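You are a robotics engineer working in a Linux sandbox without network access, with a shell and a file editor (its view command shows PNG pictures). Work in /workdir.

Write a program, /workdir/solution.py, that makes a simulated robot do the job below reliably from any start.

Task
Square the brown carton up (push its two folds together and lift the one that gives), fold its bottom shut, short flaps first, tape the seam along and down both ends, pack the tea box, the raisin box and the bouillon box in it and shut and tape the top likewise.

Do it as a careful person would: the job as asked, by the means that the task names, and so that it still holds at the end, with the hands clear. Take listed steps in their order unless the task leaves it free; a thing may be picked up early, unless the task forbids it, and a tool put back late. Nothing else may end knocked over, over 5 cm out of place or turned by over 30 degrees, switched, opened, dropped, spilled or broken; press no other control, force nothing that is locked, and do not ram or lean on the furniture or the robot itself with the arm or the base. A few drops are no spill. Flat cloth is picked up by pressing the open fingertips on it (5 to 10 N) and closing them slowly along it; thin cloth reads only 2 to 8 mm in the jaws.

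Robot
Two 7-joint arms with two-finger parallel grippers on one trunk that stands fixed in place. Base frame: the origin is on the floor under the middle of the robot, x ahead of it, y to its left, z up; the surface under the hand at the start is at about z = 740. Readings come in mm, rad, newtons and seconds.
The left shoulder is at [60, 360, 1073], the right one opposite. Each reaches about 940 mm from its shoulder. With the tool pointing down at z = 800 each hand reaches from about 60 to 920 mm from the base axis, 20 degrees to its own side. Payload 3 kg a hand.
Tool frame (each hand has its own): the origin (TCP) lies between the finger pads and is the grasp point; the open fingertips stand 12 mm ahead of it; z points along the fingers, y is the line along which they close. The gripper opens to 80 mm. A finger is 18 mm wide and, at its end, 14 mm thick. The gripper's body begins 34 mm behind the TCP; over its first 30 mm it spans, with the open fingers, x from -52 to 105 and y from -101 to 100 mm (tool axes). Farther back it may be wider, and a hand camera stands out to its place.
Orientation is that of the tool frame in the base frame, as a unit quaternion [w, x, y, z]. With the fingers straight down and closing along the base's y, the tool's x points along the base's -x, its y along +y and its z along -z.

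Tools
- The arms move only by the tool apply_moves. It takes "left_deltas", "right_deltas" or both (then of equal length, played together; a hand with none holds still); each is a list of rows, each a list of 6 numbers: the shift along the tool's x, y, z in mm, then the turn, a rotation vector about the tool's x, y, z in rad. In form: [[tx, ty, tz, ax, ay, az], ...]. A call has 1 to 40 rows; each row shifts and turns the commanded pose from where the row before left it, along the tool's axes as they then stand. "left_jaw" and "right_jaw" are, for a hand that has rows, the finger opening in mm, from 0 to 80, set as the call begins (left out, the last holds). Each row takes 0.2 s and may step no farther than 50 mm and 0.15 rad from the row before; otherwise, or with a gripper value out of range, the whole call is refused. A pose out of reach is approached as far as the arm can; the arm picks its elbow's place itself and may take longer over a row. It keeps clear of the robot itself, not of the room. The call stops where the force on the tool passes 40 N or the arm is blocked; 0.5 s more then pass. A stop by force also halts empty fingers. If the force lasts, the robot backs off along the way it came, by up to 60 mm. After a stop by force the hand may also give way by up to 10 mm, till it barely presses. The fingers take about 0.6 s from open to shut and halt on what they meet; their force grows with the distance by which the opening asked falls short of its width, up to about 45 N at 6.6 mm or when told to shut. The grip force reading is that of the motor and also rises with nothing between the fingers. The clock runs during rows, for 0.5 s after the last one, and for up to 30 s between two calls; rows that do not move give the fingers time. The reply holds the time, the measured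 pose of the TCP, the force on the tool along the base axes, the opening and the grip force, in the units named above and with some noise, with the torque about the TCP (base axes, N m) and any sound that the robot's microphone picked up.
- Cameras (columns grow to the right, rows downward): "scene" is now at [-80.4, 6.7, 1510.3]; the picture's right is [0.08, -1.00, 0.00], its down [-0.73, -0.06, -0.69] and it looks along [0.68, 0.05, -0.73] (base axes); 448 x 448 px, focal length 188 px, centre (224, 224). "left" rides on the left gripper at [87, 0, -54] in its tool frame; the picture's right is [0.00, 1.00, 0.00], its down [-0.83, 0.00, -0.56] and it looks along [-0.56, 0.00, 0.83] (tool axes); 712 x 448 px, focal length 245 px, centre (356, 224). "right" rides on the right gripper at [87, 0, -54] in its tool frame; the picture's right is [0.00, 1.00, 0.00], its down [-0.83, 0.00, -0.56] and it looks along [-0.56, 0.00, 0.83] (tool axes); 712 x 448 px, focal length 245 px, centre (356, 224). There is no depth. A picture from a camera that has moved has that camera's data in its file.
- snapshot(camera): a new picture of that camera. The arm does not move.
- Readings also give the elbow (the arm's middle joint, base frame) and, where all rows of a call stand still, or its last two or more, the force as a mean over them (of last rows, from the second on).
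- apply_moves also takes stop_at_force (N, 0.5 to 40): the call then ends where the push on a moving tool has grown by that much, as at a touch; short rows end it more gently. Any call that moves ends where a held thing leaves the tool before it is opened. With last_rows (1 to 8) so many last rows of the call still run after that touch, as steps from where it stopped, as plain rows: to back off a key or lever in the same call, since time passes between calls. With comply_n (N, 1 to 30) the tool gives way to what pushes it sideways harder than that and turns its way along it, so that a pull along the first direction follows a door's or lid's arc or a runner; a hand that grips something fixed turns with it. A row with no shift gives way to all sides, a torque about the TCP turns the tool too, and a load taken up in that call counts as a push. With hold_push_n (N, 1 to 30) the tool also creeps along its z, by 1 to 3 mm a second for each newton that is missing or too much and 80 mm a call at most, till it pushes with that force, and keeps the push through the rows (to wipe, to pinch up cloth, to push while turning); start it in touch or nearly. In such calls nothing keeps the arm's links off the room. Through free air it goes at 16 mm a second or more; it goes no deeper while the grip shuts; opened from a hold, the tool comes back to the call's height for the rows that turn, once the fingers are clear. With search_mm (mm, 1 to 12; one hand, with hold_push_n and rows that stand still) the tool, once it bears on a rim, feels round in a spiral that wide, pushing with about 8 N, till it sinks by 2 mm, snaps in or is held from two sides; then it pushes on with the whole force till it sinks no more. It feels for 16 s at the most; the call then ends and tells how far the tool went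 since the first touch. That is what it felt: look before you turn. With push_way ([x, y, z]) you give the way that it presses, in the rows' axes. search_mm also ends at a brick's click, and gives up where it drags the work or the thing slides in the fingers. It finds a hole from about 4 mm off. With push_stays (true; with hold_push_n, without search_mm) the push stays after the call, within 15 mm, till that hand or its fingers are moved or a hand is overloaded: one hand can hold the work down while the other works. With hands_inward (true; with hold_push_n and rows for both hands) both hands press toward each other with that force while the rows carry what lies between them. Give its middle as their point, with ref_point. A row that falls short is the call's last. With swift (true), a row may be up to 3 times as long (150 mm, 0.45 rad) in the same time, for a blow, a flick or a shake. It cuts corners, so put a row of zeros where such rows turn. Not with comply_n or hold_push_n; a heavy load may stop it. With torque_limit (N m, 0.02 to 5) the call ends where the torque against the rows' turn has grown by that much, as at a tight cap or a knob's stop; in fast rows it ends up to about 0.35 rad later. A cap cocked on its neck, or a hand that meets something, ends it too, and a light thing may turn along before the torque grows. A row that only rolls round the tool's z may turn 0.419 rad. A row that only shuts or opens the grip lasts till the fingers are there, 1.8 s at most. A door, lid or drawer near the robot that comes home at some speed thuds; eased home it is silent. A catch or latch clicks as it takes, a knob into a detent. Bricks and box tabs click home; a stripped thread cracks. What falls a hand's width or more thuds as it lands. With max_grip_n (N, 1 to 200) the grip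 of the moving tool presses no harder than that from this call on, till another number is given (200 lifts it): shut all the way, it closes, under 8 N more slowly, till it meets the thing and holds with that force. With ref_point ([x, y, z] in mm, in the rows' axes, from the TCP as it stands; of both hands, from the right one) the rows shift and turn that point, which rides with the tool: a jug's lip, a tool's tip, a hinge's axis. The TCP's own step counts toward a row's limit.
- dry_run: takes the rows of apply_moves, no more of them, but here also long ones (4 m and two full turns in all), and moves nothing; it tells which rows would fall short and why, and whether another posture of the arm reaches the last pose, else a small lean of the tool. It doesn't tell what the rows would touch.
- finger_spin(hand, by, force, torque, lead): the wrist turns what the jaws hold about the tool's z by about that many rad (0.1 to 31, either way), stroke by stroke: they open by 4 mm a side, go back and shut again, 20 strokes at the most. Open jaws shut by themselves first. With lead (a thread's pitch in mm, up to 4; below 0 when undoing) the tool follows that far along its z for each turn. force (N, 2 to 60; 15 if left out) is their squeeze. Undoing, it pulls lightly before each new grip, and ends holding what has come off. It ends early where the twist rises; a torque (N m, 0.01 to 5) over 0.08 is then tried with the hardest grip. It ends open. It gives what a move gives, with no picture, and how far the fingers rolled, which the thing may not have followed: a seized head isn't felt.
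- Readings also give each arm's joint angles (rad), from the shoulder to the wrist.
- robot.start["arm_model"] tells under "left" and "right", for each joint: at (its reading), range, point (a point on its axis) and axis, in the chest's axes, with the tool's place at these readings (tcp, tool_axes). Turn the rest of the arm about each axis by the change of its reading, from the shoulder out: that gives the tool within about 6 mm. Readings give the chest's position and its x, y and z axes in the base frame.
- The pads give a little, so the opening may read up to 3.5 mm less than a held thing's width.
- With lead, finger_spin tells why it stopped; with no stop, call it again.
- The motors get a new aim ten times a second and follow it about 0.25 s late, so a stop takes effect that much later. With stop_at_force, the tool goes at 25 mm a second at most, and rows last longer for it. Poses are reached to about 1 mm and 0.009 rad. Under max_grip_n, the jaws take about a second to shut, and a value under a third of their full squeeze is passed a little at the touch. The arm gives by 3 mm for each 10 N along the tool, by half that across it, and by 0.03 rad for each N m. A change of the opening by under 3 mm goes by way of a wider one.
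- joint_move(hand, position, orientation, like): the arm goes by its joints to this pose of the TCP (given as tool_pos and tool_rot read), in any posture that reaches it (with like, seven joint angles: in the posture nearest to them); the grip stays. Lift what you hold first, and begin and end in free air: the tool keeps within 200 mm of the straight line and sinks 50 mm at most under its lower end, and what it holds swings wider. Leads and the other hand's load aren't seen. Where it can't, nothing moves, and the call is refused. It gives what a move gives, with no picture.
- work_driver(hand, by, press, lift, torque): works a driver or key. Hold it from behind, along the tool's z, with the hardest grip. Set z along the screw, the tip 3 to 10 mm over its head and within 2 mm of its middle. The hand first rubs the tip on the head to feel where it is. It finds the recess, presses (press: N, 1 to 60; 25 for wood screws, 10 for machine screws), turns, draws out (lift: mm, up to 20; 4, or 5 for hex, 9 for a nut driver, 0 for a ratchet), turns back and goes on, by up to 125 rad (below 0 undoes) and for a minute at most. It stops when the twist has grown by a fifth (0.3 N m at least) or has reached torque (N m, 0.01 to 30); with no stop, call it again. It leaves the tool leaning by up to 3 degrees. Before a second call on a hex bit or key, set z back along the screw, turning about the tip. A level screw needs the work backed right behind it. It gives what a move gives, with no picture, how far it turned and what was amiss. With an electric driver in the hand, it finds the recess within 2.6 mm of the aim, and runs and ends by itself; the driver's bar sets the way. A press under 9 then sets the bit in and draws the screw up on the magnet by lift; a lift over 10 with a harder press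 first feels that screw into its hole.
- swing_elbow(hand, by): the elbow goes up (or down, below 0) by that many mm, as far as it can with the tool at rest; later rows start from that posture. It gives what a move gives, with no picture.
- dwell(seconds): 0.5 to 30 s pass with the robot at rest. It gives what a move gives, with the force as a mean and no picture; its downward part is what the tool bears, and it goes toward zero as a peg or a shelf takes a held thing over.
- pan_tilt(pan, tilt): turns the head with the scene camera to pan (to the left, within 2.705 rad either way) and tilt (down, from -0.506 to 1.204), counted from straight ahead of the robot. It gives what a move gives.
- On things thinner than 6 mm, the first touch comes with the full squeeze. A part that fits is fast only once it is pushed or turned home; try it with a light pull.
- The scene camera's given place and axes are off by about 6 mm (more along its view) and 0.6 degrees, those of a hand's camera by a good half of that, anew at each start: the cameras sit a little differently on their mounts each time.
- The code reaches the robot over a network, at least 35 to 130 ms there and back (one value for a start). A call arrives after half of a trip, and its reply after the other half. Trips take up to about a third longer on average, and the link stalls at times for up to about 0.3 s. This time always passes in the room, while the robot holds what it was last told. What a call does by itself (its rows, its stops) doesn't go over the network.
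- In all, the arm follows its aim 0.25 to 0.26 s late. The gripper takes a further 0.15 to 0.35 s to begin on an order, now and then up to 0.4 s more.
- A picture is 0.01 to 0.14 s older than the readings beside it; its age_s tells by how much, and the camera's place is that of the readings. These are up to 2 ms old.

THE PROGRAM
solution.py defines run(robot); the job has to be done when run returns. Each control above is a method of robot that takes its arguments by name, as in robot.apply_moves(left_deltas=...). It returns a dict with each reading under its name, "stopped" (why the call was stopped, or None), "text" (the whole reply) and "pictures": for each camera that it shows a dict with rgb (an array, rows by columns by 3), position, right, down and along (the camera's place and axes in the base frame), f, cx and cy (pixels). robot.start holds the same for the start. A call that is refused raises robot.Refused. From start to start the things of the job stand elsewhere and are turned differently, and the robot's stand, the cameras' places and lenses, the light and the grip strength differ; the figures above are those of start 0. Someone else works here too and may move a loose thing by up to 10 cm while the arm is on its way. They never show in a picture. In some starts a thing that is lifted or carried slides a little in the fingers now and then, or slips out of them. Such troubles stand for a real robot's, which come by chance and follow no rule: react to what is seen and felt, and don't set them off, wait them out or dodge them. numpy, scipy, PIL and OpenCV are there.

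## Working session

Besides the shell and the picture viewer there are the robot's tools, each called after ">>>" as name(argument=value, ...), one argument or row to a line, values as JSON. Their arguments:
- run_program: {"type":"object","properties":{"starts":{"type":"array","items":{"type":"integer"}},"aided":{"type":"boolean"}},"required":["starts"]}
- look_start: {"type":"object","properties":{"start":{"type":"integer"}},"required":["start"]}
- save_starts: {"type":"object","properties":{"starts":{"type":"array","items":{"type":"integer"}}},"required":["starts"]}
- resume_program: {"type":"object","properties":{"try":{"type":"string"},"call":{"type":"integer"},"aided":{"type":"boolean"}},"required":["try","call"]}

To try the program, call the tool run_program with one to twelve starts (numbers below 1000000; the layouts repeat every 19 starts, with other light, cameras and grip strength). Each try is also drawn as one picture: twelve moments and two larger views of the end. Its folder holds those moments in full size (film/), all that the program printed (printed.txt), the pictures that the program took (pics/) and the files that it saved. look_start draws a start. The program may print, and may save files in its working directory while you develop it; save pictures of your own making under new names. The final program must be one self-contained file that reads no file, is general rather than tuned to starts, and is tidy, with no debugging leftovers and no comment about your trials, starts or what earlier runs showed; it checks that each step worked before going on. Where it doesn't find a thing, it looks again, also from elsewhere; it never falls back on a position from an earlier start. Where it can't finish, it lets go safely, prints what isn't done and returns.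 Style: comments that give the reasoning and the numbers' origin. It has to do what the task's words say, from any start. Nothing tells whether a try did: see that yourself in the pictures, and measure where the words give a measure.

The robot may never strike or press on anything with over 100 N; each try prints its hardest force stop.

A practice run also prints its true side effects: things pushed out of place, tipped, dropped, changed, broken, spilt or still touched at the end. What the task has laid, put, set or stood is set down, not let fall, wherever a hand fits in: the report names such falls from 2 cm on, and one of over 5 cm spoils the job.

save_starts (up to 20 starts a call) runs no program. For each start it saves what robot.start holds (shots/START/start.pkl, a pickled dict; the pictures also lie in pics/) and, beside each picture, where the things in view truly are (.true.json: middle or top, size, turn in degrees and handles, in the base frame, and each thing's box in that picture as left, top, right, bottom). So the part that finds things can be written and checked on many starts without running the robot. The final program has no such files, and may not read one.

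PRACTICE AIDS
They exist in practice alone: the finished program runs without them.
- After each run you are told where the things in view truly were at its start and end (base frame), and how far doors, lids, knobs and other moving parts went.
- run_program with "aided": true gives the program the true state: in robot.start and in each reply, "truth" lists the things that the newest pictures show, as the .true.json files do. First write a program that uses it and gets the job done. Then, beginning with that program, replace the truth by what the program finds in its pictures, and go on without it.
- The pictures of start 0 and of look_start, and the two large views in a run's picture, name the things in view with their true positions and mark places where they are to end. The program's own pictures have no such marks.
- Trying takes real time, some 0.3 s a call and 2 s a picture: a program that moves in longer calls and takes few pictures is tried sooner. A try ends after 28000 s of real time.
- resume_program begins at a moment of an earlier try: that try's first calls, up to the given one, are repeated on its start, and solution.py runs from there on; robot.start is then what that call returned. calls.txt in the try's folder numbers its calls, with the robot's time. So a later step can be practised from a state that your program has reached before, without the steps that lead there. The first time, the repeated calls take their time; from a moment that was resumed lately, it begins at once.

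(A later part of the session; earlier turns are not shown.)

```bash
cd /workdir && cat src/p4_job.py | sed -n 1,480p
```

```text
# ---------------------------------------------------------------- the job

# Where the hands go for the first look: x, y and the heading of the camera's side. Seeing the same
# things with the hand turned three ways tells how each camera sits on its mount.
SURVEY = [{"left": (590, 180, 180), "right": (590, -330, 180)},
          {"left": (620, 20, 230), "right": (620, -430, 130)},
          {"left": (690, 190, 100), "right": (690, -500, 260)}]
SEEN, SURE = 0.55, 0.75     # shares of its outline at which a thing counts as found, and the search ends
WORK_ROOM = 230.0   # the leaning hands and their cameras come low within this of the carton's middle
OVER_FLAPS = 950.0  # at this height a box clears the spread flaps, and the fingers the upright one
TAIL = 45.0         # the tape goes this far down each end: just short of half the wall, as on the placard
AT_WALL = END + BOARD / 2 + ROLLER_RADIUS   # from the carton's middle to the roller's axle when it touches an end
LOW = TABLE + 55.0  # the roller's height on the way: the gun is heavy, and is carried no higher than need be
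HOLD = 16.0         # pressed down this hard, the carton stays put under the roller
BOX_SQUEEZE = 25.0  # about ten times the heaviest box's weight, and no more, since they are of thin card
# For packing a box is held by its top 10 mm, with the camera tipped up, so that the hand stays over the rim.
PACKING_GRIP = {"leans": (-12,), "depth": -2.0}
# For each roll of a fallen gun: a turn that takes it past its tipping point, and the dip that puts its nose down.
RIGHTING = {-90: (50, 0), 90: (-50, 7), 180: (90, 28)}


def footprint(thing, frame=None):
    """The rectangle that a thing covers where it is, or would cover at `frame`."""
    corners = thing.frame().local(np.vstack(thing.parts(thing.state)))
    return (frame or thing.frame()).points(block(corners.min(axis=0), corners.max(axis=0))[[0, 2, 6, 4]])[:, :2]


def finger_room(box, frame=None):
    """The rectangle that the fingers need to come down on a box: 8 of play and 14 of finger on each side."""
    half = vec(14, box.size[1] / 2 + 24, 0)
    return (frame or box.frame()).points(block(-half, half)[[0, 2, 6, 4]])[:, :2]


def gap(first, second):
    """The widest gap between two rectangles across any of their sides; below 0 they overlap."""
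    sides = np.array([corners[i + 1] - corners[i] for corners in (first, second) for i in (0, 1)])
    a, b = (corners @ (sides.T / np.linalg.norm(sides, axis=1)) for corners in (first, second))
    return float(np.maximum(a.min(axis=0) - b.max(axis=0), b.min(axis=0) - a.max(axis=0)).max())


class Job:
    def __init__(self, robot):
        self.rig = Rig(robot)
        self.table = self.spot = self.clearing = self.gun_home = None
        self.carton = Carton("lying", False, 0, 0, 60, corner=178)
        self.carton.doubt[3:] = 0.01
        self.gun = Gun()
        self.boxes = [Box(name, size) for name, size in BOXES.items()]
        self.loads = {}             # hand: the pose at which it took up what it carries
        self.fresh_tape = False     # a strip is on that has not been looked at yet

    # ---- looking

    def find(self, thing, views):
        """Fits the thing where it was last, else near there, else anywhere. Returns whether it is seen."""
        best, found = SEEN, None
        for radius in (0, 40, 120, None):
            for guise in [{}] + thing.guises():
                guess = copy.deepcopy(thing)
                vars(guess).update(guise)
                quality = match(guess, views, radius, self.table) - 0.08 * bool(guise)
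                if quality > best:
                    best, found = quality, guess
                if best > SURE and radius == 0:
                    break
            if best > SURE:
                break
        if found:
            vars(thing).update(vars(found))
        return found is not None

    def look(self, *hands):
        views = self.rig.look(*hands)
        for view in views:
            view.leave_out_floor(self.table)
        return views

    def survey(self):
        """Finds the table's edges and the things on it, and how the cameras sit."""
        things, views = [self.carton, self.gun] + self.boxes, []
        for offset in (vec(0, 0, 1020), vec(-40, -70, 1110), vec(20, 70, 970)):
            for stops in SURVEY:
                self.rig.move([{hand: (vec(x, y, 0) + offset, leaning(heading(side), 0))
                                for hand, (x, y, side) in stops.items()}], jaws=both(0))
                views = views[-4:] + self.rig.look(*SIDES)
            for k, hand in enumerate(SIDES):
                self.rig.casts[hand] = np.median([view.cast for view in views[k::2]], axis=0)
            self.table = Table(views)
            for view in views:
                view.leave_out_floor(self.table)
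            for thing in things:
                match(thing, views, None, self.table)
            fit(things, views, (10, 8, 6, 4, 3), list(self.rig.mounts.values()))
            missing = [thing.name for thing in things if not self.find(thing, views)]
            if not missing:
                break
        else:
            raise Trouble("not to be seen: " + ", ".join(missing))
        # Near the front edge the arms reach the far end of the seam; to the right there is room for the boxes.
        self.spot = Frame(max(645, self.table.front + 92), -30)
        # A fallen gun is set right ahead of the right arm, a gun's length from the carton.
        self.clearing = vec(self.table.front + 160, -470, 0)
        # The flat carton's outline is the same after a half turn, but the slots between its upper
        # flaps lie off its middle, away from the fold that gives.
        frame = self.carton.frame()
        ahead, behind = (darkness(views, frame, end * (LENGTH - WIDTH) / 2) for end in (1, -1))
        self.carton.state[2] = 90 + wrap(frame.yaw - 90 + 180 * (behind > ahead))

    def lookout(self, hand, rise=0.0):
        """A pose above and beside the work, from which the camera has the whole carton in view."""
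        out = heading(180 - 65 * SIDES[hand])
        height = self.carton.rim + 190 if self.carton.attitude == "standing" else 1050
        return self.spot.origin + 155 * out + (height + rise) * Z, leaning(out, 15)

    def step_aside(self, *hands):
        self.rig.move([{hand: shifted(self.lookout(hand), 230 * SIDES[hand] * Y) for hand in hands}])

    def see_carton(self, hands=tuple(SIDES)):
        for rise in (0, 70):
            self.rig.move([{hand: self.lookout(hand, rise) for hand in hands}], jaws=dict.fromkeys(hands, 0))
            for hand in hands:
                self.rig.unwind(hand)
            views = self.look(*hands)
            if self.find(self.carton, views):
                return views
        raise Trouble("the carton does not look as it should")

    @contextlib.contextmanager
    def leading_to(self, carton):
        """For work that should make the carton like this. Even if it is cut short, a look tells whether it did."""
        try:
            yield
        except Trouble as trouble:
            print("Cut short:", trouble)
            self.let_go()
        before, self.carton = self.carton, carton
        try:
            self.see_carton()
        except Trouble:
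            self.carton = before
            raise

    def feel(self, hands, axis, least, what):
        if min(abs(self.rig.force(hand) @ axis) for hand in hands) < least:
            raise Trouble(f"{what} is not under the fingers")

    # ---- handling loose things

    def gets_to(self, hand, pose, **margin):
        """Whether the arm reaches a pose at which the hand, fingers apart, is clear of the things on the table."""
        grid = np.array(list(itertools.product(np.linspace(0, 1, 9), repeat=3)))
        blocks = [part for thing in [self.carton] + self.boxes for part in thing.parts(thing.state)]
        points = np.vstack([part[0] + grid @ (part[[1, 2, 4]] - part[0]) for part in blocks]
                           + [self.gun.points(np.vstack([GUN_NOSE, GUN_REEL[GUN_REEL[:, 0] > 20]]), self.gun.state)])
        local = (points[points[:, 2] > TABLE + 12] - pose[0]) @ pose[1]
        brushes = any(np.all((low < local) & (local < high), axis=1).any() for low, high in HAND)
        return reaches(hand, pose, **margin) and not brushes

    def drag(self, hand, place, path, twist, jaw, depth):
        """Slides a thing over the table under the fingertips, which grip better than the table does."""
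        out = (SHOULDERS[hand] - place) * (1, 1, 0)
        poses = (with_point(HEEL, leaning(turn(Z, aside - twist / 2) @ out / norm(out), lean), place)
                 for aside in (0, 25, -25, 50, -50, 75, -75) for lean in (0, 10, 20, 30, 40))
        pose = next((pose for pose in poses if all(self.gets_to(hand, shifted(pose, up * Z)) for up in (0, 20))), None)
        if pose is None:
            raise Trouble("the fingers cannot get there")
        back = -45 * pose[1][:, 2]
        self.rig.go(hand, shifted(pose, 2 * back + 40 * Z), shifted(pose, back + 20 * Z), jaw=jaw)
        if self.rig.go(hand, shifted(pose, 20 * Z), shifted(pose, -12 * Z), stop_at_force=6):
            start, *stops = (Frame(*(place + by)[:2], twist * k / len(path)) for k, by in enumerate([0] + path))
            pressed = start.local(self.rig.pose(hand)[0] - depth * Z), pose[1]
            self.rig.go(hand, *(frame.pose(pressed) for frame in [start] + stops), step=8)
        self.rig.go(hand, *(shifted(self.rig.aim[hand], by) for by in (20 * Z, 2 * back + 40 * Z)))

    def hover(self, hand, thing, grasp, height=110):
        """Follows a thing till a picture shows it where it was thought: from over its grasp, if there is one."""
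        for _ in range(6):
            before, pose = thing.state.copy(), grasp()
            self.rig.go(hand, shifted(pose, height * Z) if pose else overlooking(hand, thing.frame().origin), jaw=80)
            if not self.find(thing, self.look(hand)):
                self.seek(hand, thing)
            elif norm(thing.state - before) < 12:
                return
        raise Trouble(f"the {thing.name} does not stay in its place")

    def seek(self, hand, thing):
        """Looks for a thing from several places, and in each way that it can lie."""
        views, stops = [], [stops[hand] for stops in SURVEY]
        poses = [(vec(x, y + 100 * SIDES[hand], 1040), leaning(heading(side), 0)) for x, y, side in stops]
        self.rig.go(hand, at_height(self.rig.aim[hand], 1040))
        for pose in poses + [self.lookout(hand, 50)]:
            self.rig.go(hand, pose)
            views = views[-1:] + self.look(hand)
            if self.find(thing, views):
                return
        raise Trouble(f"the {thing.name} is not to be seen")

    def take(self, hand, pose, width, force=200):
        """Grips what is at the pose. Returns whether it was still there."""
        self.rig.go(hand, shifted(pose, 110 * Z), shifted(pose, 45 * Z), jaw=width + 16, step=20)
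        if not self.rig.go(hand, pose, stop_at_force=8) and abs(self.rig.grip(hand, 0, force) - width) < 6:
            self.loads[hand] = pose
            return True
        self.rig.grip(hand, min(80, max(width, self.rig.width(hand)) + 16))
        self.rig.go(hand, shifted(pose, 110 * Z))
        return False

    def carry(self, hand, *poses, **options):
        """Moves with a thing in the hand. Returns whether it is still there."""
        try:
            self.rig.go(hand, *poses, **{"step": 30, **options})
        except Trouble:
            # A stop halts empty fingers too, so only shutting them again tells whether they are empty.
            self.rig.go(hand, self.rig.aim[hand], jaw=0, rest=6)
            if self.rig.width(hand) > 12:
                raise
        if self.rig.width(hand) <= 12:
            print("Something slipped out of the", hand, "hand.")
            del self.loads[hand]
        return hand in self.loads

    def lower(self, hand, pose):
        """Brings what the hand carries down by feel, since it may have slid in the fingers."""
        height = np.clip(self.rig.aim[hand][0][2] - pose[0][2], 40, 200)
        return (self.carry(hand, shifted(pose, height * Z), shifted(pose, 40 * Z))
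                and self.carry(hand, shifted(pose, -6 * Z), stop_at_force=6))

    def release(self, hand, width):
        self.rig.grip(hand, min(width, 80))
        del self.loads[hand]

    def put(self, hand, pose):
        if self.lower(hand, pose):
            self.release(hand, self.rig.width(hand) + 16)
            self.rig.shift(hand, 110 * Z)

    def hold_on(self, box, leans=(0, 10, -10, 20, -20), depth=8.0):
        """A grip across the box's width, in the box's frame; None if the left arm or its fingers cannot get there."""
        if self.room(box, box.frame()) < -2:
            return None
        box.state[2] = 120 + wrap(box.state[2] - 120, 180)      # the half turn that suits the wrist
        holds = ((vec(0, 0, box.base + box.size[2] - depth), leaning(X, lean)) for lean in leans)
        return next((hold for hold in holds if all(self.gets_to("left", box.frame().pose(shifted(hold, up * Z)))
                                                     for up in (0, 50))), None)

    def approach(self, box, **grip):
        """Hovers over a box, or as near as the hand gets. Returns the grip, if there is one."""
        def grasp():
            hold = self.hold_on(box, **grip)
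            return hold and box.frame().pose(hold)
        self.hover("left", box, grasp)
        return self.hold_on(box, **grip)

    def room(self, box, place, mine=finger_room, theirs=footprint):
        """The least gap between a rectangle of the box at that place and one of each other box."""
        return min((gap(mine(box, place), theirs(other)) for other in self.boxes if other is not box), default=math.inf)

    def parking_place(self, box):
        """The free place nearest the table's front left corner, with room for the fingers at every box."""
        half = box.size / 2
        for x in np.arange(self.table.front + half[1] + 15, 810, 4):
            for y in np.arange(min(self.table.left - half[0] - 8, 420), self.spot.origin[1] + WORK_ROOM + half[0], -8):
                place = Frame(x, y, 90)
                if (self.room(box, place, footprint) > 12 and self.room(box, place) > 2
                        and self.room(box, place, footprint, finger_room) > 2):
                    return place
        return None

    def pull_free(self, box):
        """Drags a box that is too far away, or too near something else, to where it can be gripped."""
        now, carton = box.frame(), footprint(self.carton)
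        berth = 90 if self.carton.attitude == "standing" else 20

        def cost(by):
            end = Frame(*(now.origin + by)[:2], now.yaw)
            x, y = footprint(box, end).T
            gaps = [x.min() - self.table.front, self.table.left - y.max(), gap(footprint(box, end), carton) - berth,
                    self.room(box, now.toward(end, 0.5), footprint), self.room(box, end, footprint),
                    self.room(box, end)]
            too_far = max(0, norm((end.origin - SHOULDERS["left"])[:2]) - 770)
            return sum(3 * max(0, 6 - width) for width in gaps) + too_far + 0.1 * norm(by)

        by = min((length * heading(way) for length in (25, 50, 80) for way in range(0, 360, 20)), key=cost)
        far = {hand: norm((now.origin - SHOULDERS[hand])[:2]) for hand in SIDES}
        hand, idle = ("right", "left") if far["left"] > max(far["right"], 880) else ("left", "right")
        # The fingers press toward the arm's side, but 20 inside the edge, so that the box does not tip.
        inner = np.maximum(box.size[:2] / 2 - 20, 0)
        near = np.clip(0.06 * now.local(SHOULDERS[hand])[:2], -inner, inner)
        self.step_aside(idle)
        self.drag(hand, now.points((*near, box.base + box.size[2])), [by], 0, jaw=0, depth=2)
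        self.step_aside("right")
        box.state[:2] += by[:2]

    def out_of_the_way(self, box):
        return (footprint(box)[:, 1].min() > self.spot.origin[1] + WORK_ROOM - 6
                and self.hold_on(box, **PACKING_GRIP) is not None)

    def park(self, box):
        """Takes a box one step toward the side of the table: drags it free, or carries it there."""
        hold = self.approach(box)
        if hold is None:
            return self.pull_free(box)
        place, grasp = self.parking_place(box), box.frame().pose(hold)
        if place and self.take("left", grasp, box.size[1], BOX_SQUEEZE) and self.carry("left", shifted(grasp, 60 * Z)):
            self.put("left", place.pose(hold))
            box.state[:] = *self.rig.aim["left"][0][:2], place.yaw
            if not self.find(box, self.look("left")):
                self.seek("left", box)

    def clear_room(self):
        """Parks the boxes that lie where the carton will be worked on, or too far away to be packed."""
        for _ in range(12):
            waiting = [box for box in self.boxes if not self.out_of_the_way(box)]
            if not waiting:
                return
            box = min(waiting, key=lambda other: (self.hold_on(other) is None, other.state[0]))
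            if not self.parking_place(box):
                # A box that lies askew at the side wastes room there.
                box = max(self.boxes, key=lambda other: (other not in waiting) * (1 + abs(cos(other.state[2]))))
            self.park(box)
        raise Trouble("the boxes are still in the way")

    # ---- setting the carton up

    def lay_straight(self):
        """Slides the flat carton to the work spot, with its folds left and right."""
        goal = Frame(self.table.front + 112, self.spot.origin[1] - 70, 90)
        for _ in range(8):
            self.see_carton()
            now = self.carton.frame()
            way, twist = goal.origin - now.origin, wrap(goal.yaw - now.yaw)
            if norm(way) < 15 and abs(twist) < 7:
                return
            # It is turned only at the spot, where its corners sweep nothing.
            twist = np.clip(twist, -50, 50) if norm(way) < 50 or abs(twist) < 8 else 0
            # Friction lets it turn much more easily while it also slides, so a turn goes by a detour.
            detour = way / 2 - min(40, 3 * abs(twist)) * Y
            self.drag("right", now.origin + (TABLE + 2 * BOARD) * Z, [detour, way], twist, jaw=80, depth=9)
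            self.carton.state[:3] += *way[:2], twist
        raise Trouble("the flat carton would not slide into place")

    def open_up(self):
        """Pushes the two folds together and lifts the right one, which gives, along its arc."""
        if self.carton.state[3] > 170:
            self.lay_straight()
        rig, fold, first = self.rig, (LENGTH + WIDTH) / 2, 178 - self.carton.state[3]
        x, y, _ = self.carton.frame().points((WIDTH / 2 * (cos(first) - 1), 0, 0))
        # As it opens the carton is slid to the right, so that the left hand's camera stays clear of the boxes.
        start, end = (Frame(x, at, self.carton.state[2] - 90) for at in (y, self.spot.origin[1] - 125))

        def left(frame, angle, push, up=0.0):
            # A push on the upper layer would hold the fold shut, so at first only the fingers' edges touch, on the
            # lower one. They stay just off the table, on which they would jam, and lean back as their wall comes over.
            z, lean, overhang = (np.interp(angle, (8, 20, 50, 65, 90, 100, 115), values) for values in (
                (2.6, 3.6, 4.5, 8, 13, 20, 35), (6, 5, 4, 11, 22, 31, 44), (0, 0.5, 1.5, 0.5, 2, 5, 18)))
            return frame.pose(with_point(TOE, leaning(Y, lean), (0, fold + overhang - push, TABLE + z + up)))

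        def right(frame, angle, push, up=0.0):
            y, z = WIDTH * (1 - cos(angle)) + push - fold, TABLE + 9 + WIDTH * sin(angle) + up
            return frame.pose(with_point(TOE - 7 * Z, leaning(-Y, -11 - angle / 4), (0, y, z)))

        def hands(frame, angle, push, up=0.0):
            return {"left": left(frame, angle, push, up), "right": right(frame, angle, push, up + 4 * (angle < 10))}

        with self.leading_to(Carton("lying", False, *end.points((0, 30, 0))[:2], end.yaw + 90, corner=114)):
            rig.move([hands(start, first, -15, 110)], jaws=both(60))
            rig.move([hands(start, first, -10, 14)], step=20)
            rig.move([hands(start, first, -10, up) for up in (-1, 0)], step=2)
            # Only the flat carton needs a hard push, of 20 to 25 N.
            arc = [hands(start.toward(end, np.interp(angle, (max(first, 60), 105), (0, 1))), angle,
                         np.interp(angle, (8, 20, 35, 60), (13, 9, 5, 2))) for angle in span(first, 115, 8)]
            rig.move(arc[:2], step=3, rest=5)
            rig.move(arc[2:7], step=7.5, rest=2)
            if abs(rig.force("right")[1]) > 23:
                rig.move(arc[6::-1] + [hands(start, first, -10)], step=7.5)
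                raise Trouble("the carton rises flat")
            rig.move(arc[7:] + [{"right": right(end, angle, 0)} for angle in (105, 95, 85, 75)], step=7.5)
            rig.move([{"left": shifted(rig.aim["left"], vec(0, 30, 130)),
                       "right": shifted(rig.aim["right"], vec(0, -60, 60))}])
        if self.carton.state[3] > 130:
            raise Trouble("the carton fell flat again")

    def stand_up(self):
        """Takes the open sleeve between both hands and tips it onto one end, at the work spot."""
        rig, frame, spot = self.rig, self.carton.frame(90), self.spot
        squeeze, lying, standing = END - 3.5, BOARD + WIDTH / 2, TABLE + OPEN
        with self.leading_to(Carton("standing", False, *spot.origin[:2], 92, corner=78)):
            rig.move([clamp(frame, 0, TABLE + lying + 130, 180, -20), clamp(frame, 0, TABLE + lying, 145, -40)],
                     jaws=both(50))
            rig.move([clamp(frame, 0, TABLE + lying, half, -40) for half in (135, 125, 118, 113, 109, 106, squeeze)])
            # The sleeve's lowest edge is kept 8 over the table while it turns.
            rig.move([clamp(frame.toward(spot, tip / 90), 0, TABLE + 8 + OPEN * sin(tip) + lying * cos(tip),
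                            squeeze, tip - 40) for tip in span(0, 90, 5)]
                     + [clamp(spot, 0, standing - 1, squeeze, 50)], step=6)
            rig.move([clamp(spot, 0, standing, half, 50) for half in (107, 111, 116, 122, 130)]
                     + [clamp(spot, 0, standing + 60, 190, 20), clamp(spot, 0, standing + OPEN + 50, 190, 0)])

    def shear(self, by):
        """Pushes the end walls of the standing sleeve past each other, and brings it back to the work spot."""
        def hands(frame, angle, half, z=TABLE + OPEN):
            return {hand: frame.pose(with_point(TOE, leaning(side * Y, 45),
                                                (side * END * sin(angle), side * (half - END * (1 - cos(angle))), z)))
                    for hand, side in SIDES.items()}

        frame, spot, high, rooms = self.carton.frame(90), self.spot, TABLE + 2 * OPEN + 50, (30, 22, 15, 8, 3, -2)
        self.rig.move([hands(frame, 0, 190, high), hands(frame, 0, 160)], jaws=both(80))
        self.rig.move([hands(frame, 0, END + room) for room in rooms]
                      + [hands(frame, angle, END - 6) for angle in span(0, by, 3)], rest=3)
        self.rig.move([hands(spot.toward(frame, angle / by), angle, END - 6) for angle in span(by, 0, 3)]
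                      + [hands(spot, 0, END + room) for room in rooms[::-1]] + [hands(spot, 0, 180, high)])
        self.carton.state[:4] = *spot.origin[:2], 90, 90
        self.see_carton()

    def square(self):
        """Shears the sleeve past square by as much as its corners spring back, and corrects by what is then seen."""
        shears = {"open": 38.0, "back": -22.0}
        for _ in range(4):
            way = "open" if self.carton.state[3] < 90 else "back"
            self.shear(shears[way])
            # Within 3 degrees of square the short flaps slide down between the long ones.
            skew = self.carton.state[3] - 90.5
            if abs(skew) < 3:
                return
            shears[way] -= skew
        raise Trouble("the carton would not stay square")

    # ---- shutting an end

    def fold_short_flaps(self):
        """Folds both short flaps well into the carton, so that they spring back no farther than half shut."""
        frame, crease = self.carton.frame(90), self.carton.middle + SHORT_CREASE

        def hands(fold, up=0.0, out=0.0):
            # Turned by 28 degrees, the gripper's body just passes between the upright long flaps.
            radius = np.interp(fold, (-50, -10, 90, 130), (60, 50, 48, 44))
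            return {hand: frame.pose(at_flap(vec(10, side * (END + out), crease + up), side * Y, fold, radius,
                                             turn(X, -45 * side) @ turn(Z, -28 * side) @ DOWN))
                    for hand, side in SIDES.items()}

        first = min(self.carton.flaps[:2]) - 15
        self.rig.move([hands(first, 110, 35), hands(first, 15, 35)], jaws=both(0))
        self.rig.move([hands(fold) for fold in span(first, 120, 6)], step=10, rest=4)
        self.feel(SIDES, Z, 2, "a short flap")
        self.rig.move([hands(fold) for fold in span(120, 15, 15)] + [hands(10, 60), hands(10, 130, 40)])
        self.carton.flaps[:2] = 60
        self.see_carton()

    def pinch(self, frame, up=0.0):
        """The right hand at the upright long flap on the carton's -b side."""
        return frame.pose((vec(0, -SIDE, self.carton.rim + 50 + up), DOWN))

    def pinch_flap(self):
        lean = 62 * sin(self.carton.flaps[3])
        frame = self.carton.frame()
        over = shifted(self.pinch(frame), frame.R @ (lean * Y))
        self.rig.go("right", shifted(over, 90 * Z), shifted(over, 50 * Z), jaw=50)
        if self.rig.go("right", over, self.pinch(frame), stop_at_force=12) or not 0.5 < self.rig.grip("right", 0) < 7:
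            raise Trouble("the long flap did not come between the fingers")

    def swivel(self, yaw):
        """Turns the carton by the pinched flap, and brings it back to the work spot."""
        start, end = self.carton.frame(), Frame(*self.spot.origin[:2], yaw)
        self.rig.go("right", *(self.pinch(start.toward(end, part), 0.5) for part in span(0, 1, 0.07)))
        self.rig.grip("right", 40)
        self.rig.shift("right", 80 * Z)
        self.carton.state[:3] = *end.origin[:2], yaw
        self.see_carton()

    def folding(self, hand, fold, up=0.0, out=0.0):
        """An open hand at the outside of the long flap on its side. The left one works toward the near end."""
        side, left = SIDES[hand], hand == "left"
        radius = np.interp(fold, (0, 40, 85), (60 if left else 69, 55, 50))
        return self.carton.frame().pose(at_flap(vec(-35 * left, side * (SIDE + out), self.carton.rim + up), side * Y,
                                                fold, radius, leaning(side * Y, 40 if left else 45)))

    def fold_long_flaps(self):
        """Folds the long flaps over the short ones, one after the other."""
        rig, flaps = self.rig, self.carton.flaps
```

```bash
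cd /workdir && cat src/p4_job.py | sed -n 480,1000p
```

```text
        def holding(up):
            return self.carton.frame().pose(with_point(HEEL, leaning(Y, 8), (0, 30, self.carton.rim + up)))

        # A left finger on each short flap keeps them under the long one, and the carton on the table.
        first = min(flaps[3], 10) - 20
        rig.move([{"left": holding(110), "right": self.folding("right", first, up=60, out=10)},
                  {"right": self.folding("right", first)}], jaws=both(80))
        if max(flaps[2:]) < 25:
            rig.go("left", *(holding(up) for up in [80, *span(55, -12 if self.carton.sealed else -3, 8)]))
        rig.go("right", *(self.folding("right", fold) for fold in span(first, 80, 5)), step=8)
        rig.go("left", holding(110))
        rig.go("right", self.folding("right", 92, up=-8), step=4)
        self.feel(["right"], Z, 6, "the first long flap")
        first = min(flaps[2], 10) - 20
        rig.go("left", self.folding("left", first, 110, 35), self.folding("left", first, 10, 35))
        rig.go("left", *(self.folding("left", fold) for fold in span(first, 85, 5)), step=12)
        # The left hand takes over both long flaps, so that the right one is free for the tape gun.
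        rig.go("left", *(on_seam(self.carton.frame(), -45, 0, self.carton.rim + up) for up in (7, -6)), step=6)
        rig.go("right", self.folding("right", 90, up=40), self.lookout("right"))
        rig.press("left", -Z, HOLD)
        flaps[:] = 90
        self.see_carton(["right"])

    def hold_down(self, x, y):
        above, near, on = (on_seam(self.carton.frame(), x, y, self.carton.rim + up) for up in (70, 12, -6))
        self.rig.go("left", above, near, jaw=80, step=25)
        self.rig.go("left", on, step=4, rest=3)
        self.rig.press("left", -Z, HOLD)

    # ---- taping

    def rolling(self, x, z, pitch, y=0.0):
        """The right hand with the gun upright, its roller at x and z from the seam's middle.

        The handle is tipped back by `pitch`, or by as much more as the arm needs to get there.
        """
        gun = turn(Y, -pitch) @ axes(-Y, -Z)
        grip = vec(x, y, self.carton.rim + z) + gun @ (GUN_GRIP - GUN_ROLLER)
        pose = self.carton.frame().pose((grip, gun @ GUN_HOLD))
        return pose if pitch >= 20 or reaches("right", pose) else self.rolling(x, z, pitch + 2, y)

    def roll_over(self, twist, dip):
        """Turns a fallen gun about its handle, on free table beside the carton, and lets it settle on its next side."""
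        # The gripper's body, 101 to each side and 34 behind the TCP, has to stay off the table.
        height = TABLE + 14 + 101 * abs(sin(twist)) - 34 * cos(twist)
        place, R = self.clearing + height * Z, turn(Y, dip) @ turn(X, twist) @ GUN_HOLD
        if self.lower("right", (place, R)):
            self.release("right", 80)
            aside = place - 160 * R[:, 2] * (0, 1, 1)
            self.rig.go("right", (aside, R), (aside + 100 * Z, R), step=20)
        self.gun.state[:3] = place[0] - self.gun.grip[0], place[1], 0

    def gun_grasp(self):
        """The pose in which to take the gun; None if it lies against the carton, too far off or the wrong way round."""
        grasp = self.gun.grasp()
        return grasp if abs(wrap(self.gun.state[2] - 20)) < 100 and self.gets_to("right", grasp, spare=0) else None

    def pull_gun_free(self):
        """Drags the gun by its reel onto free table, first away from the carton. There its handle is swung round."""
        gun = self.gun
        reel = gun.points(GUN_REEL, gun.state)
        top = vec(*reel.mean(axis=0)[:2], reel[:, 2].max())
        way = self.clearing - top * (1, 1, 0)
        if norm(way) > 70:
            if not self.gun_home:
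                way *= 35 / norm(way)       # it has not fallen, so it is to end near where it lies
            self.drag("right", top, [way * Y, way], 0, jaw=16, depth=4)
            gun.state[:2] += way[:2]
        else:
            end, swing = gun.points(GUN_GRIP - 80 * X, gun.state) + 8 * Z, np.clip(wrap(20 - gun.state[2]), -110, 110)
            arc = [turn(Z, by) @ (end - top) + top - end for by in span(0, swing, 15)]
            self.drag("right", end, arc, 0, jaw=0, depth=4)
            gun.state[2] += swing

    def fetch_gun(self):
        """Takes the gun up. After a slip it is found, set right and taken again."""
        for _ in range(12):
            # Only the red hub is sure to be known from close by.
            self.hover("right", self.gun, lambda: not self.gun.roll and self.gun_grasp(), height=160)
            grasp = self.gun_grasp()
            if grasp is None:
                self.pull_gun_free()
            elif self.gun.roll:
                if self.take("right", grasp, self.gun.width) and self.carry("right", shifted(grasp, 80 * Z)):
                    self.roll_over(*RIGHTING[self.gun.roll])
            elif self.take("right", grasp, self.gun.width):
                self.loads["right"] = self.gun_home = self.gun_home or grasp
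                if self.carry("right", shifted(grasp, 60 * Z)):
                    return
        raise Trouble("the tape gun would not come into the hand")

    def bring_gun(self):
        """Fetches the gun and brings it round to the carton's far end, upright."""
        for _ in range(4):
            self.fetch_gun()
            beside = self.rolling(AT_WALL, LOW - self.carton.rim, 40, -260)
            corner = self.rolling(AT_WALL + 25, -TAIL, 15, -110)
            if self.carry("right", beside, corner, self.rolling(AT_WALL + 15, -TAIL, 0)):
                # Unless the gun has slid by 20 or more, its handle is right under the lens, up to the picture's top.
                view, = self.look("right")
                if view.mask("red")[:10].mean() > 0.12:
                    return
                if self.carry("right", shifted(corner, 30 * Z), shifted(beside, 90 * Z)):
                    self.put("right", (self.clearing + (TABLE + GUN_HEIGHT) * Z, GUN_HOLD))
            self.see_carton(["right"])
        raise Trouble("the tape gun would not stay in the hand")

    def roll_tape(self):
        """Rolls one strip up the far end, along the seam and down the near end, and tears it off on the blade."""
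        frame, rim, rig = self.carton.frame(), self.carton.rim, self.rig
        wall, top, slack = AT_WALL, AT_WALL - END, np.zeros(3)

        def roll(*stations, step=6):
            rig.go("right", *(shifted(self.rolling(*station), slack) for station in stations), step=step, rest=5)

        def press(toward, least):
            slack[:] += rig.press("right", frame.R @ toward, least, weight)

        rig.press("left", -Z, HOLD)
        roll((wall + 15, -TAIL, 0))
        # The tape sticks from about 4 N on. The handle points along the push as nearly as the arm can reach.
        weight, width = rig.force("right"), rig.width("right")
        roll((wall - 6, -TAIL, 0))
        press(-X, 5.2)
        roll((wall - 6, -2, 0), (wall - 8, 6, 5), (wall - 17, 8, 8), (wall - 28, top - 6, 8))
        # In a weak grip the gun gives way, and the roller stays caught on the edge till it is eased up.
        while (rig.force("right") - weight) @ frame.R @ X > 3 or rig.width("right") > width + 1:
            slack[2] += 2.5
            if slack[2] > 18:
                raise Trouble("the roller does not get over the edge")
            roll((wall - 28, top - 6, 8))
        press(-Z, 7)
        roll((35, top - 6, 8), step=8)
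        press(-Z, 7)
        # The tape holds the far half shut now, so the left hand makes way and comes down behind the roller.
        rig.go("left", on_seam(frame, -45, 120, rim + 73), on_seam(frame, 35, 120, rim + 73))
        slack[:2] = 0
        roll((-85, top - 6, 14), step=10)
        press(-Z, 6)
        self.hold_down(55, 48)
        roll((1 - wall, top - 5, 30), (-9 - wall, 7, 40), (-9 - wall, -11, 85), (5 - wall, -11, 85), step=8)
        press(X, 6)
        roll((6 - wall, -TAIL, 85))
        press(X, 6)
        roll((-25 - wall, -TAIL, 85))
        for away in (70, 90, 110, 130, 150):
            roll((-away - wall, 5 - TAIL, 35), step=12)
            if rig.heard("snap"):
                break
        else:
            raise Trouble("the tape did not tear off")
        rig.go("left", on_seam(frame, 35, 120, rim + 110), self.lookout("left"))
        self.carry("right", self.rolling(-165, 5 - TAIL, 25, -125), self.rolling(-20, LOW - rim, 35, -240),
                   shifted(self.gun_home, 60 * Z))

    def taped(self):
        """Whether tape shows along the seam, down the far end and down the near one."""
        def deeper(view, strip):
            """How much deeper a brown the strip is than the card on both sides: 0.3 to 0.6 for tape."""
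            middle, *beside = (np.median(view.read(view.tint, view.project(frame.points(
                [(x, y + dy, rim + z) for x, z in strip for dy in (-8, 8)]))), axis=0) for y in (0, -55, 55))
            return min((middle - beside) @ heading(300)[:2])

        views = self.see_carton()
        frame, rim = self.carton.frame(), self.carton.rim
        self.rig.move([{"left": frame.pose((172 * heading(42) + (rim + 65) * Z, leaning(heading(42), -10))),
                        "right": frame.pose((150 * heading(205) + (rim + 65) * Z, leaning(heading(205), 0)))}])
        far, near = self.look(*SIDES)
        self.rig.move([{hand: self.lookout(hand) for hand in SIDES}])
        ends = [deeper(view, [(end * (END + BOARD / 2), -z) for z in range(16, 33, 4)])
                for view, end in ((far, 1), (near, -1))]
        # Glare pales the glossy tape, so each stretch is judged by its better view, and two of seven are excused.
        seam = [max(deeper(view, [(x + dx, BOARD / 2) for dx in range(-12, 13, 4)]) for view in views)
                for x in range(-90, 91, 30)]
        return vec(sorted(seam)[2], *ends) > 0.13

    def put_gun_back(self):
        """Lays the gun where it was taken from, and picks it up once more if it fell short of there."""
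        for _ in range(3):
            if "right" not in self.loads:
                self.fetch_gun()
            self.put("right", self.gun_home)
            self.rig.go("right", shifted(self.gun_home, 170 * Z), jaw=80)
            if self.find(self.gun, self.look("right")):
                miss = row(self.gun_home, self.gun.grasp())
                if norm(miss[:3]) < 25 and norm(miss[3:]) < math.radians(12):
                    self.gun_home = None
                    return
        raise Trouble("the tape gun is not back in its place")

    def turn_round(self):
        """Turns the shut carton end for end between both hands, in the three strokes that the arms can reach."""
        def hands(frame, room, up=0.0):
            return clamp(frame, 0, self.carton.rim - 27 + up, half + room, 0, lean=15)

        for quarter, half, yaw in ((0, SIDE, 48), (90, END, 132), (180, SIDE, 180)):
            self.carton.state[2] = 70 + wrap(self.carton.state[2] - 70, 180)
            if self.carton.state[2] > yaw - 20:
                continue
            start, end = self.carton.frame(quarter), Frame(*self.spot.origin[:2], yaw - quarter)
            self.rig.move([hands(start, 30, 90), hands(start, 28)], jaws=both(50))
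            self.rig.move([hands(start, room) for room in (18, 11, 6, 1, -3.5)], rest=3)
            self.feel(SIDES, start.R @ Y, 3, "the carton")
            self.rig.move([hands(start.toward(end, part), -3.5, 1) for part in span(0, 1, 0.06)], step=12)
            self.rig.move([hands(end, room) for room in (3, 10, 28)] + [hands(end, 30, 90)])
            self.carton.state[:3] = *end.origin[:2], wrap(yaw, 180)
            self.see_carton()

    def tape(self):
        if abs(self.carton.state[2]) > 20:
            self.turn_round()
        for _ in range(3):
            if not self.fresh_tape:
                if min(self.carton.flaps[2:]) < 80 and self.rig.force("left")[2] < HOLD / 2:
                    self.fold_long_flaps()
                if self.rig.force("left")[2] < HOLD / 2:
                    self.hold_down(-45, 0)
                self.bring_gun()
                self.roll_tape()
                self.fresh_tape = True
            self.put_gun_back()
            seam, far_end, near_end = self.taped()
            self.fresh_tape = False
            if seam and near_end:
                if far_end:
                    return
                # At the far end the gun is a long lever, too long for a weak grip. At the near end it is not.
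                self.turn_round()
        raise Trouble("the tape does not cover the seam and both ends")

    def turn_seam_ahead(self):
        self.pinch_flap()
        self.swivel(0)

    # ---- packing

    def tip_over(self):
        """Tips the carton toward the robot by a quarter turn, which is all that the wrists have room for."""
        rig, frame, spot = self.rig, self.carton.frame(), self.spot
        squeeze, on_end = SIDE - 3.5, LENGTH / 2 + BOARD
        # Where the hands hold, and how high that is before and after. The second hold is
        # 12 nearer the opening, so that the grippers end clear of the table.
        x, before, below, attitude = {"standing": (0, OPEN, on_end, "on end"),
                                      "on end": (12, on_end, SEALED + 12, "standing")}[self.carton.attitude]
        with self.leading_to(Carton(attitude, True, *spot.origin[:2], 0)):
            rig.move([clamp(frame, x, 1020, 170, 10), clamp(frame, x, TABLE + before, 120, 50)], jaws=both(50))
            rig.move([clamp(frame, x, TABLE + before, half, 50) for half in (105, 95, 88, 83, 78, squeeze)], rest=3)
            self.feel(SIDES, Y, 3, "the carton")
            rig.move([clamp(frame.toward(spot, tip / 90), x * (1 - tip / 90),
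                            TABLE + 6 + before * cos(tip) + below * sin(tip), squeeze, 50 - tip)
                      for tip in span(0, 90, 6)], step=8)
            rig.move([clamp(spot, 0, TABLE + below, half, -40) for half in (squeeze, 83)], step=3)
            rig.move([clamp(spot, 0, TABLE + below, 97, -40), clamp(spot, 0, 920, 115, -20),
                      clamp(spot, 0, 1000, 140, 0)])

    def bend_out(self, frame, hands, half, crease, farthest, leans):
        """Bends flaps outward so far that they stay out, since the hand is wider than the opening."""
        def at(fold, up=0.0):
            lean = np.interp(fold, (-120, 0), leans)
            return {hand: frame.pose(at_flap(vec(0, SIDES[hand] * half, self.carton.middle + crease + up),
                                             SIDES[hand] * Y, fold, 56, leaning(SIDES[hand] * Y, lean), inside=True))
                    for hand in hands}

        self.rig.move([at(4, 70)], jaws=dict.fromkeys(hands, 70))
        self.rig.move([at(fold) for fold in span(4, farthest, 6)], step=10, rest=4)
        self.feel(hands, Z, 1.5, "a flap")
        self.rig.move([at(fold) for fold in span(farthest, -30, 15)] + [at(-30, 80)])

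    def spread_long_flap(self):
        """Bends one long flap out and turns it toward the robot. The other stays upright, to hold the carton by."""
        self.pinch_flap()
        if self.carton.flaps[2] > -40:
            self.bend_out(self.carton.frame(), ["left"], SIDE, LONG_CREASE, -130, (15, 36))
            self.rig.go("left", shifted(self.lookout("left"), 100 * Y))
            self.carton.flaps[2] = -66
        self.swivel(90)

    def spread_short_flaps(self):
        self.bend_out(self.carton.frame(90), SIDES, END, SHORT_CREASE, -120, (25, 25))
        self.carton.flaps[:2] = -60
        self.see_carton()

    def within(self, y, z, roll=0.0):
        """The hand in the carton, z above its floor. Off the middle it must roll, for its body to clear the rim."""
        return self.carton.frame(90).pose((vec(-4, y, TABLE + 2 * BOARD + z), turn(X, roll) @ leaning(-X, -12)))

    def stow(self, box, side):
        """Sets the box in the hand down: at the carton's right end (side -1), its left end (1) or between (0).

        Returns whether it stayed in the hand till then.
        """
        roll, width = 20 * side, self.rig.width("left")
        pose = self.within(48 * side, (box.size.min() + 2) * cos(roll) + width / 2 * abs(sin(roll)), roll)
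        way = at_height(self.rig.aim["left"], OVER_FLAPS), at_height(pose, OVER_FLAPS), shifted(pose, 110 * Z)
        if not (self.carry("left", *way) and self.carry("left", shifted(pose, -4 * Z), stop_at_force=5)):
            return False
        if self.rig.pose("left")[0][2] > self.carton.rim - 12:
            raise Trouble(f"the {box.name} does not go down into the carton")
        self.release("left", width + 7)
        if side:
            # The tilted box leans on the upper finger, and settles flat as that draws back. The lower finger
            # then nudges it to the wall, which leaves room for the fingers in the middle.
            self.rig.shift("left", self.carton.frame(90).R @ vec(0, 8 * side, 2), step=2, rest=2)
            if self.rig.grip("left", 26, BOX_SQUEEZE) > 29:
                self.rig.grip("left", width + 7)    # it had not settled, and must not come up with the hand
        return True

    def look_inside(self, box):
        """The box's y and yaw in the carton; None unless its colour covers a third of its smaller face there."""
        self.rig.go("left", at_height(self.rig.aim["left"], OVER_FLAPS))
        self.see_carton(["left"])
        frame = self.carton.frame(90)
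        self.rig.go("left", frame.pose((vec(45, 0, 1000), DOWN)), jaw=80)
        view, = self.look("left")
        floor = np.array([(x, y, TABLE + 40) for x in range(-74, 75, 2) for y in range(-104, 105, 2)])
        mask = view.mask(box.colours[0] + " inside").astype(np.float32)
        blot = floor[view.read(mask, view.project(frame.points(floor))) > 0.5]
        if 4 * len(blot) < box.size[0] * box.size.min() / 3:
            return None
        (xx, xy), (_, yy) = np.cov(blot[:, :2].T)
        return blot[:, 1].mean(), math.degrees(math.atan2(2 * xy, xx - yy)) / 2

    def touch_inside(self, pose, jaw):
        """Lowers the empty hand into the carton till it touches. Returns how far short of the pose it stays."""
        self.rig.go("left", at_height(pose, OVER_FLAPS), shifted(pose, 110 * Z), jaw=jaw)
        self.rig.go("left", pose, stop_at_force=4)
        return self.rig.pose("left")[0][2] - pose[0][2]

    def slide_inside(self, y):
        """Slides the box that lies at y to the carton's middle, under the shut fingertips."""
        # They touch 9 inside the TCP, which cannot come nearer the middle than 13 while the hand is rolled.
        side, start = np.sign(y), min(abs(y) + 19, 84)
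        poses = [self.within(side * at, 40, side * np.interp(at, (13, 40), (14, 25)))
                 for at in span(start, max(13, start - 1.2 * abs(y)), 5)]
        up = self.touch_inside(poses[0], 0)
        # Under a harder push the box would take the carton along.
        self.rig.go("left", *(shifted(pose, up * Z) for pose in poses[:1] * 3 + poses),
                    hold_push_n=3, push_way=(-Z @ poses[0][1]).tolist())

    def retrieve(self, box):
        """Grips a box that slipped into the carton, in the middle, where the hand fits. Returns whether it could."""
        for _ in range(8):
            seen = self.look_inside(box)
            if not seen or norm(self.carton.frame().origin - self.spot.origin) > 60:
                break
            y, yaw = seen
            if abs(y) > 10:
                self.slide_inside(y)
                continue
            opening = min(80, np.median(box.size) + 12 + 1.5 * abs(y) + abs(yaw) / 3)
            self.touch_inside(self.within(0, box.size.min() - 2), opening)
            if self.rig.grip("left", 0, BOX_SQUEEZE) > 12:
                self.loads["left"] = box.home
                return True
        print(f"The {box.name} stays in the carton as it fell.")
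        return False

    def fetch_box(self, box):
        """Lifts a box and turns it for packing before it comes over the flaps. Returns whether it is in the hand."""
        self.step_aside(*SIDES)
        hold = self.approach(box, **PACKING_GRIP)
        if hold is None:
            self.park(box)
            return False
        box.home = box.frame().pose(hold)
        return (self.take("left", box.home, box.size[1], BOX_SQUEEZE)
                and self.carry("left", at_height(box.home, OVER_FLAPS))
                and self.carry("left", at_height(self.within(210, 0), OVER_FLAPS)))

    def pack(self, name, side):
        box, set_down = next(box for box in self.boxes if name in box.colours), False
        for _ in range(9):
            inside = box.home and self.look_inside(box)
            in_place = inside and abs(inside[0] - side * (LENGTH - box.size[1]) / 2) < 30
            if set_down and in_place or inside and not self.retrieve(box):
                return self.boxes.remove(box)
            set_down = (inside or self.fetch_box(box)) and self.stow(box, side)
        raise Trouble(f"the {box.name} is not in the carton")

    # ---- when a step fails

    def let_go(self):
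        """Backs both hands out of the work, and sets what they carry down where it came from."""
        for hand in reversed(SIDES):
            clear = [shifted(self.rig.aim[hand], by) for by in (70 * Z, 120 * Z - 50 * X)]
            if hand in self.loads and self.carry(hand, *clear):
                self.put(hand, self.loads[hand])
        for hand in SIDES:
            if 1.5 < self.rig.width(hand) < 12:
                self.rig.grip(hand, 30)
        backed = {hand: shifted(pose, -50 * pose[1][:, 2]) for hand, pose in self.rig.aim.items()}
        raised = {hand: at_height(pose, max(1050, pose[0][2])) for hand, pose in backed.items()}
        self.rig.move([backed, raised], step=15)

    def attempt(self, name, step):
        """Does a step, and after a mishap takes a fresh look and does it again, three times at most."""
        for _ in range(3):
            try:
                return step()
            except Trouble as trouble:
                print(f"Trying again to {name}: {trouble}")
            self.let_go()
            if self.spot:
                self.see_carton()
        return step()

    def steps(self):
        def shutting(end):
            return [(f"fold the {end}'s short flaps", self.fold_short_flaps),
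                    (f"turn the {end}'s seam ahead", self.turn_seam_ahead),
                    (f"fold the {end}'s long flaps", self.fold_long_flaps),
                    (f"tape the {end}", self.tape)]

        return [("find the things", self.survey),
                ("make room", self.clear_room),
                ("open the carton", self.open_up),
                ("stand it up", self.stand_up),
                ("square it", self.square),
                *shutting("bottom"),
                ("tip the carton on end", self.tip_over),
                ("tip it onto its bottom", self.tip_over),
                ("spread a long flap", self.spread_long_flap),
                ("spread the short flaps", self.spread_short_flaps),
                ("pack the tea box", lambda: self.pack("tea", -1)),
                ("pack the raisin box", lambda: self.pack("raisin", 1)),
                ("pack the bouillon box", lambda: self.pack("bouillon", 0)),
                *shutting("top")]


def run(robot):
    job = Job(robot)
    steps = job.steps()
    for number, (name, step) in enumerate(steps):
        try:
            job.attempt(name, step)
        except Trouble as trouble:
            print(f"Could not {name}: {trouble}")
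            print("Not done:", "; ".join(name for name, _ in steps[number:]))
            try:
                job.let_go()
            except Trouble as hindrance:
                print("Could not clear the hands:", hindrance)
            return
    print("The carton is packed and taped.")
```

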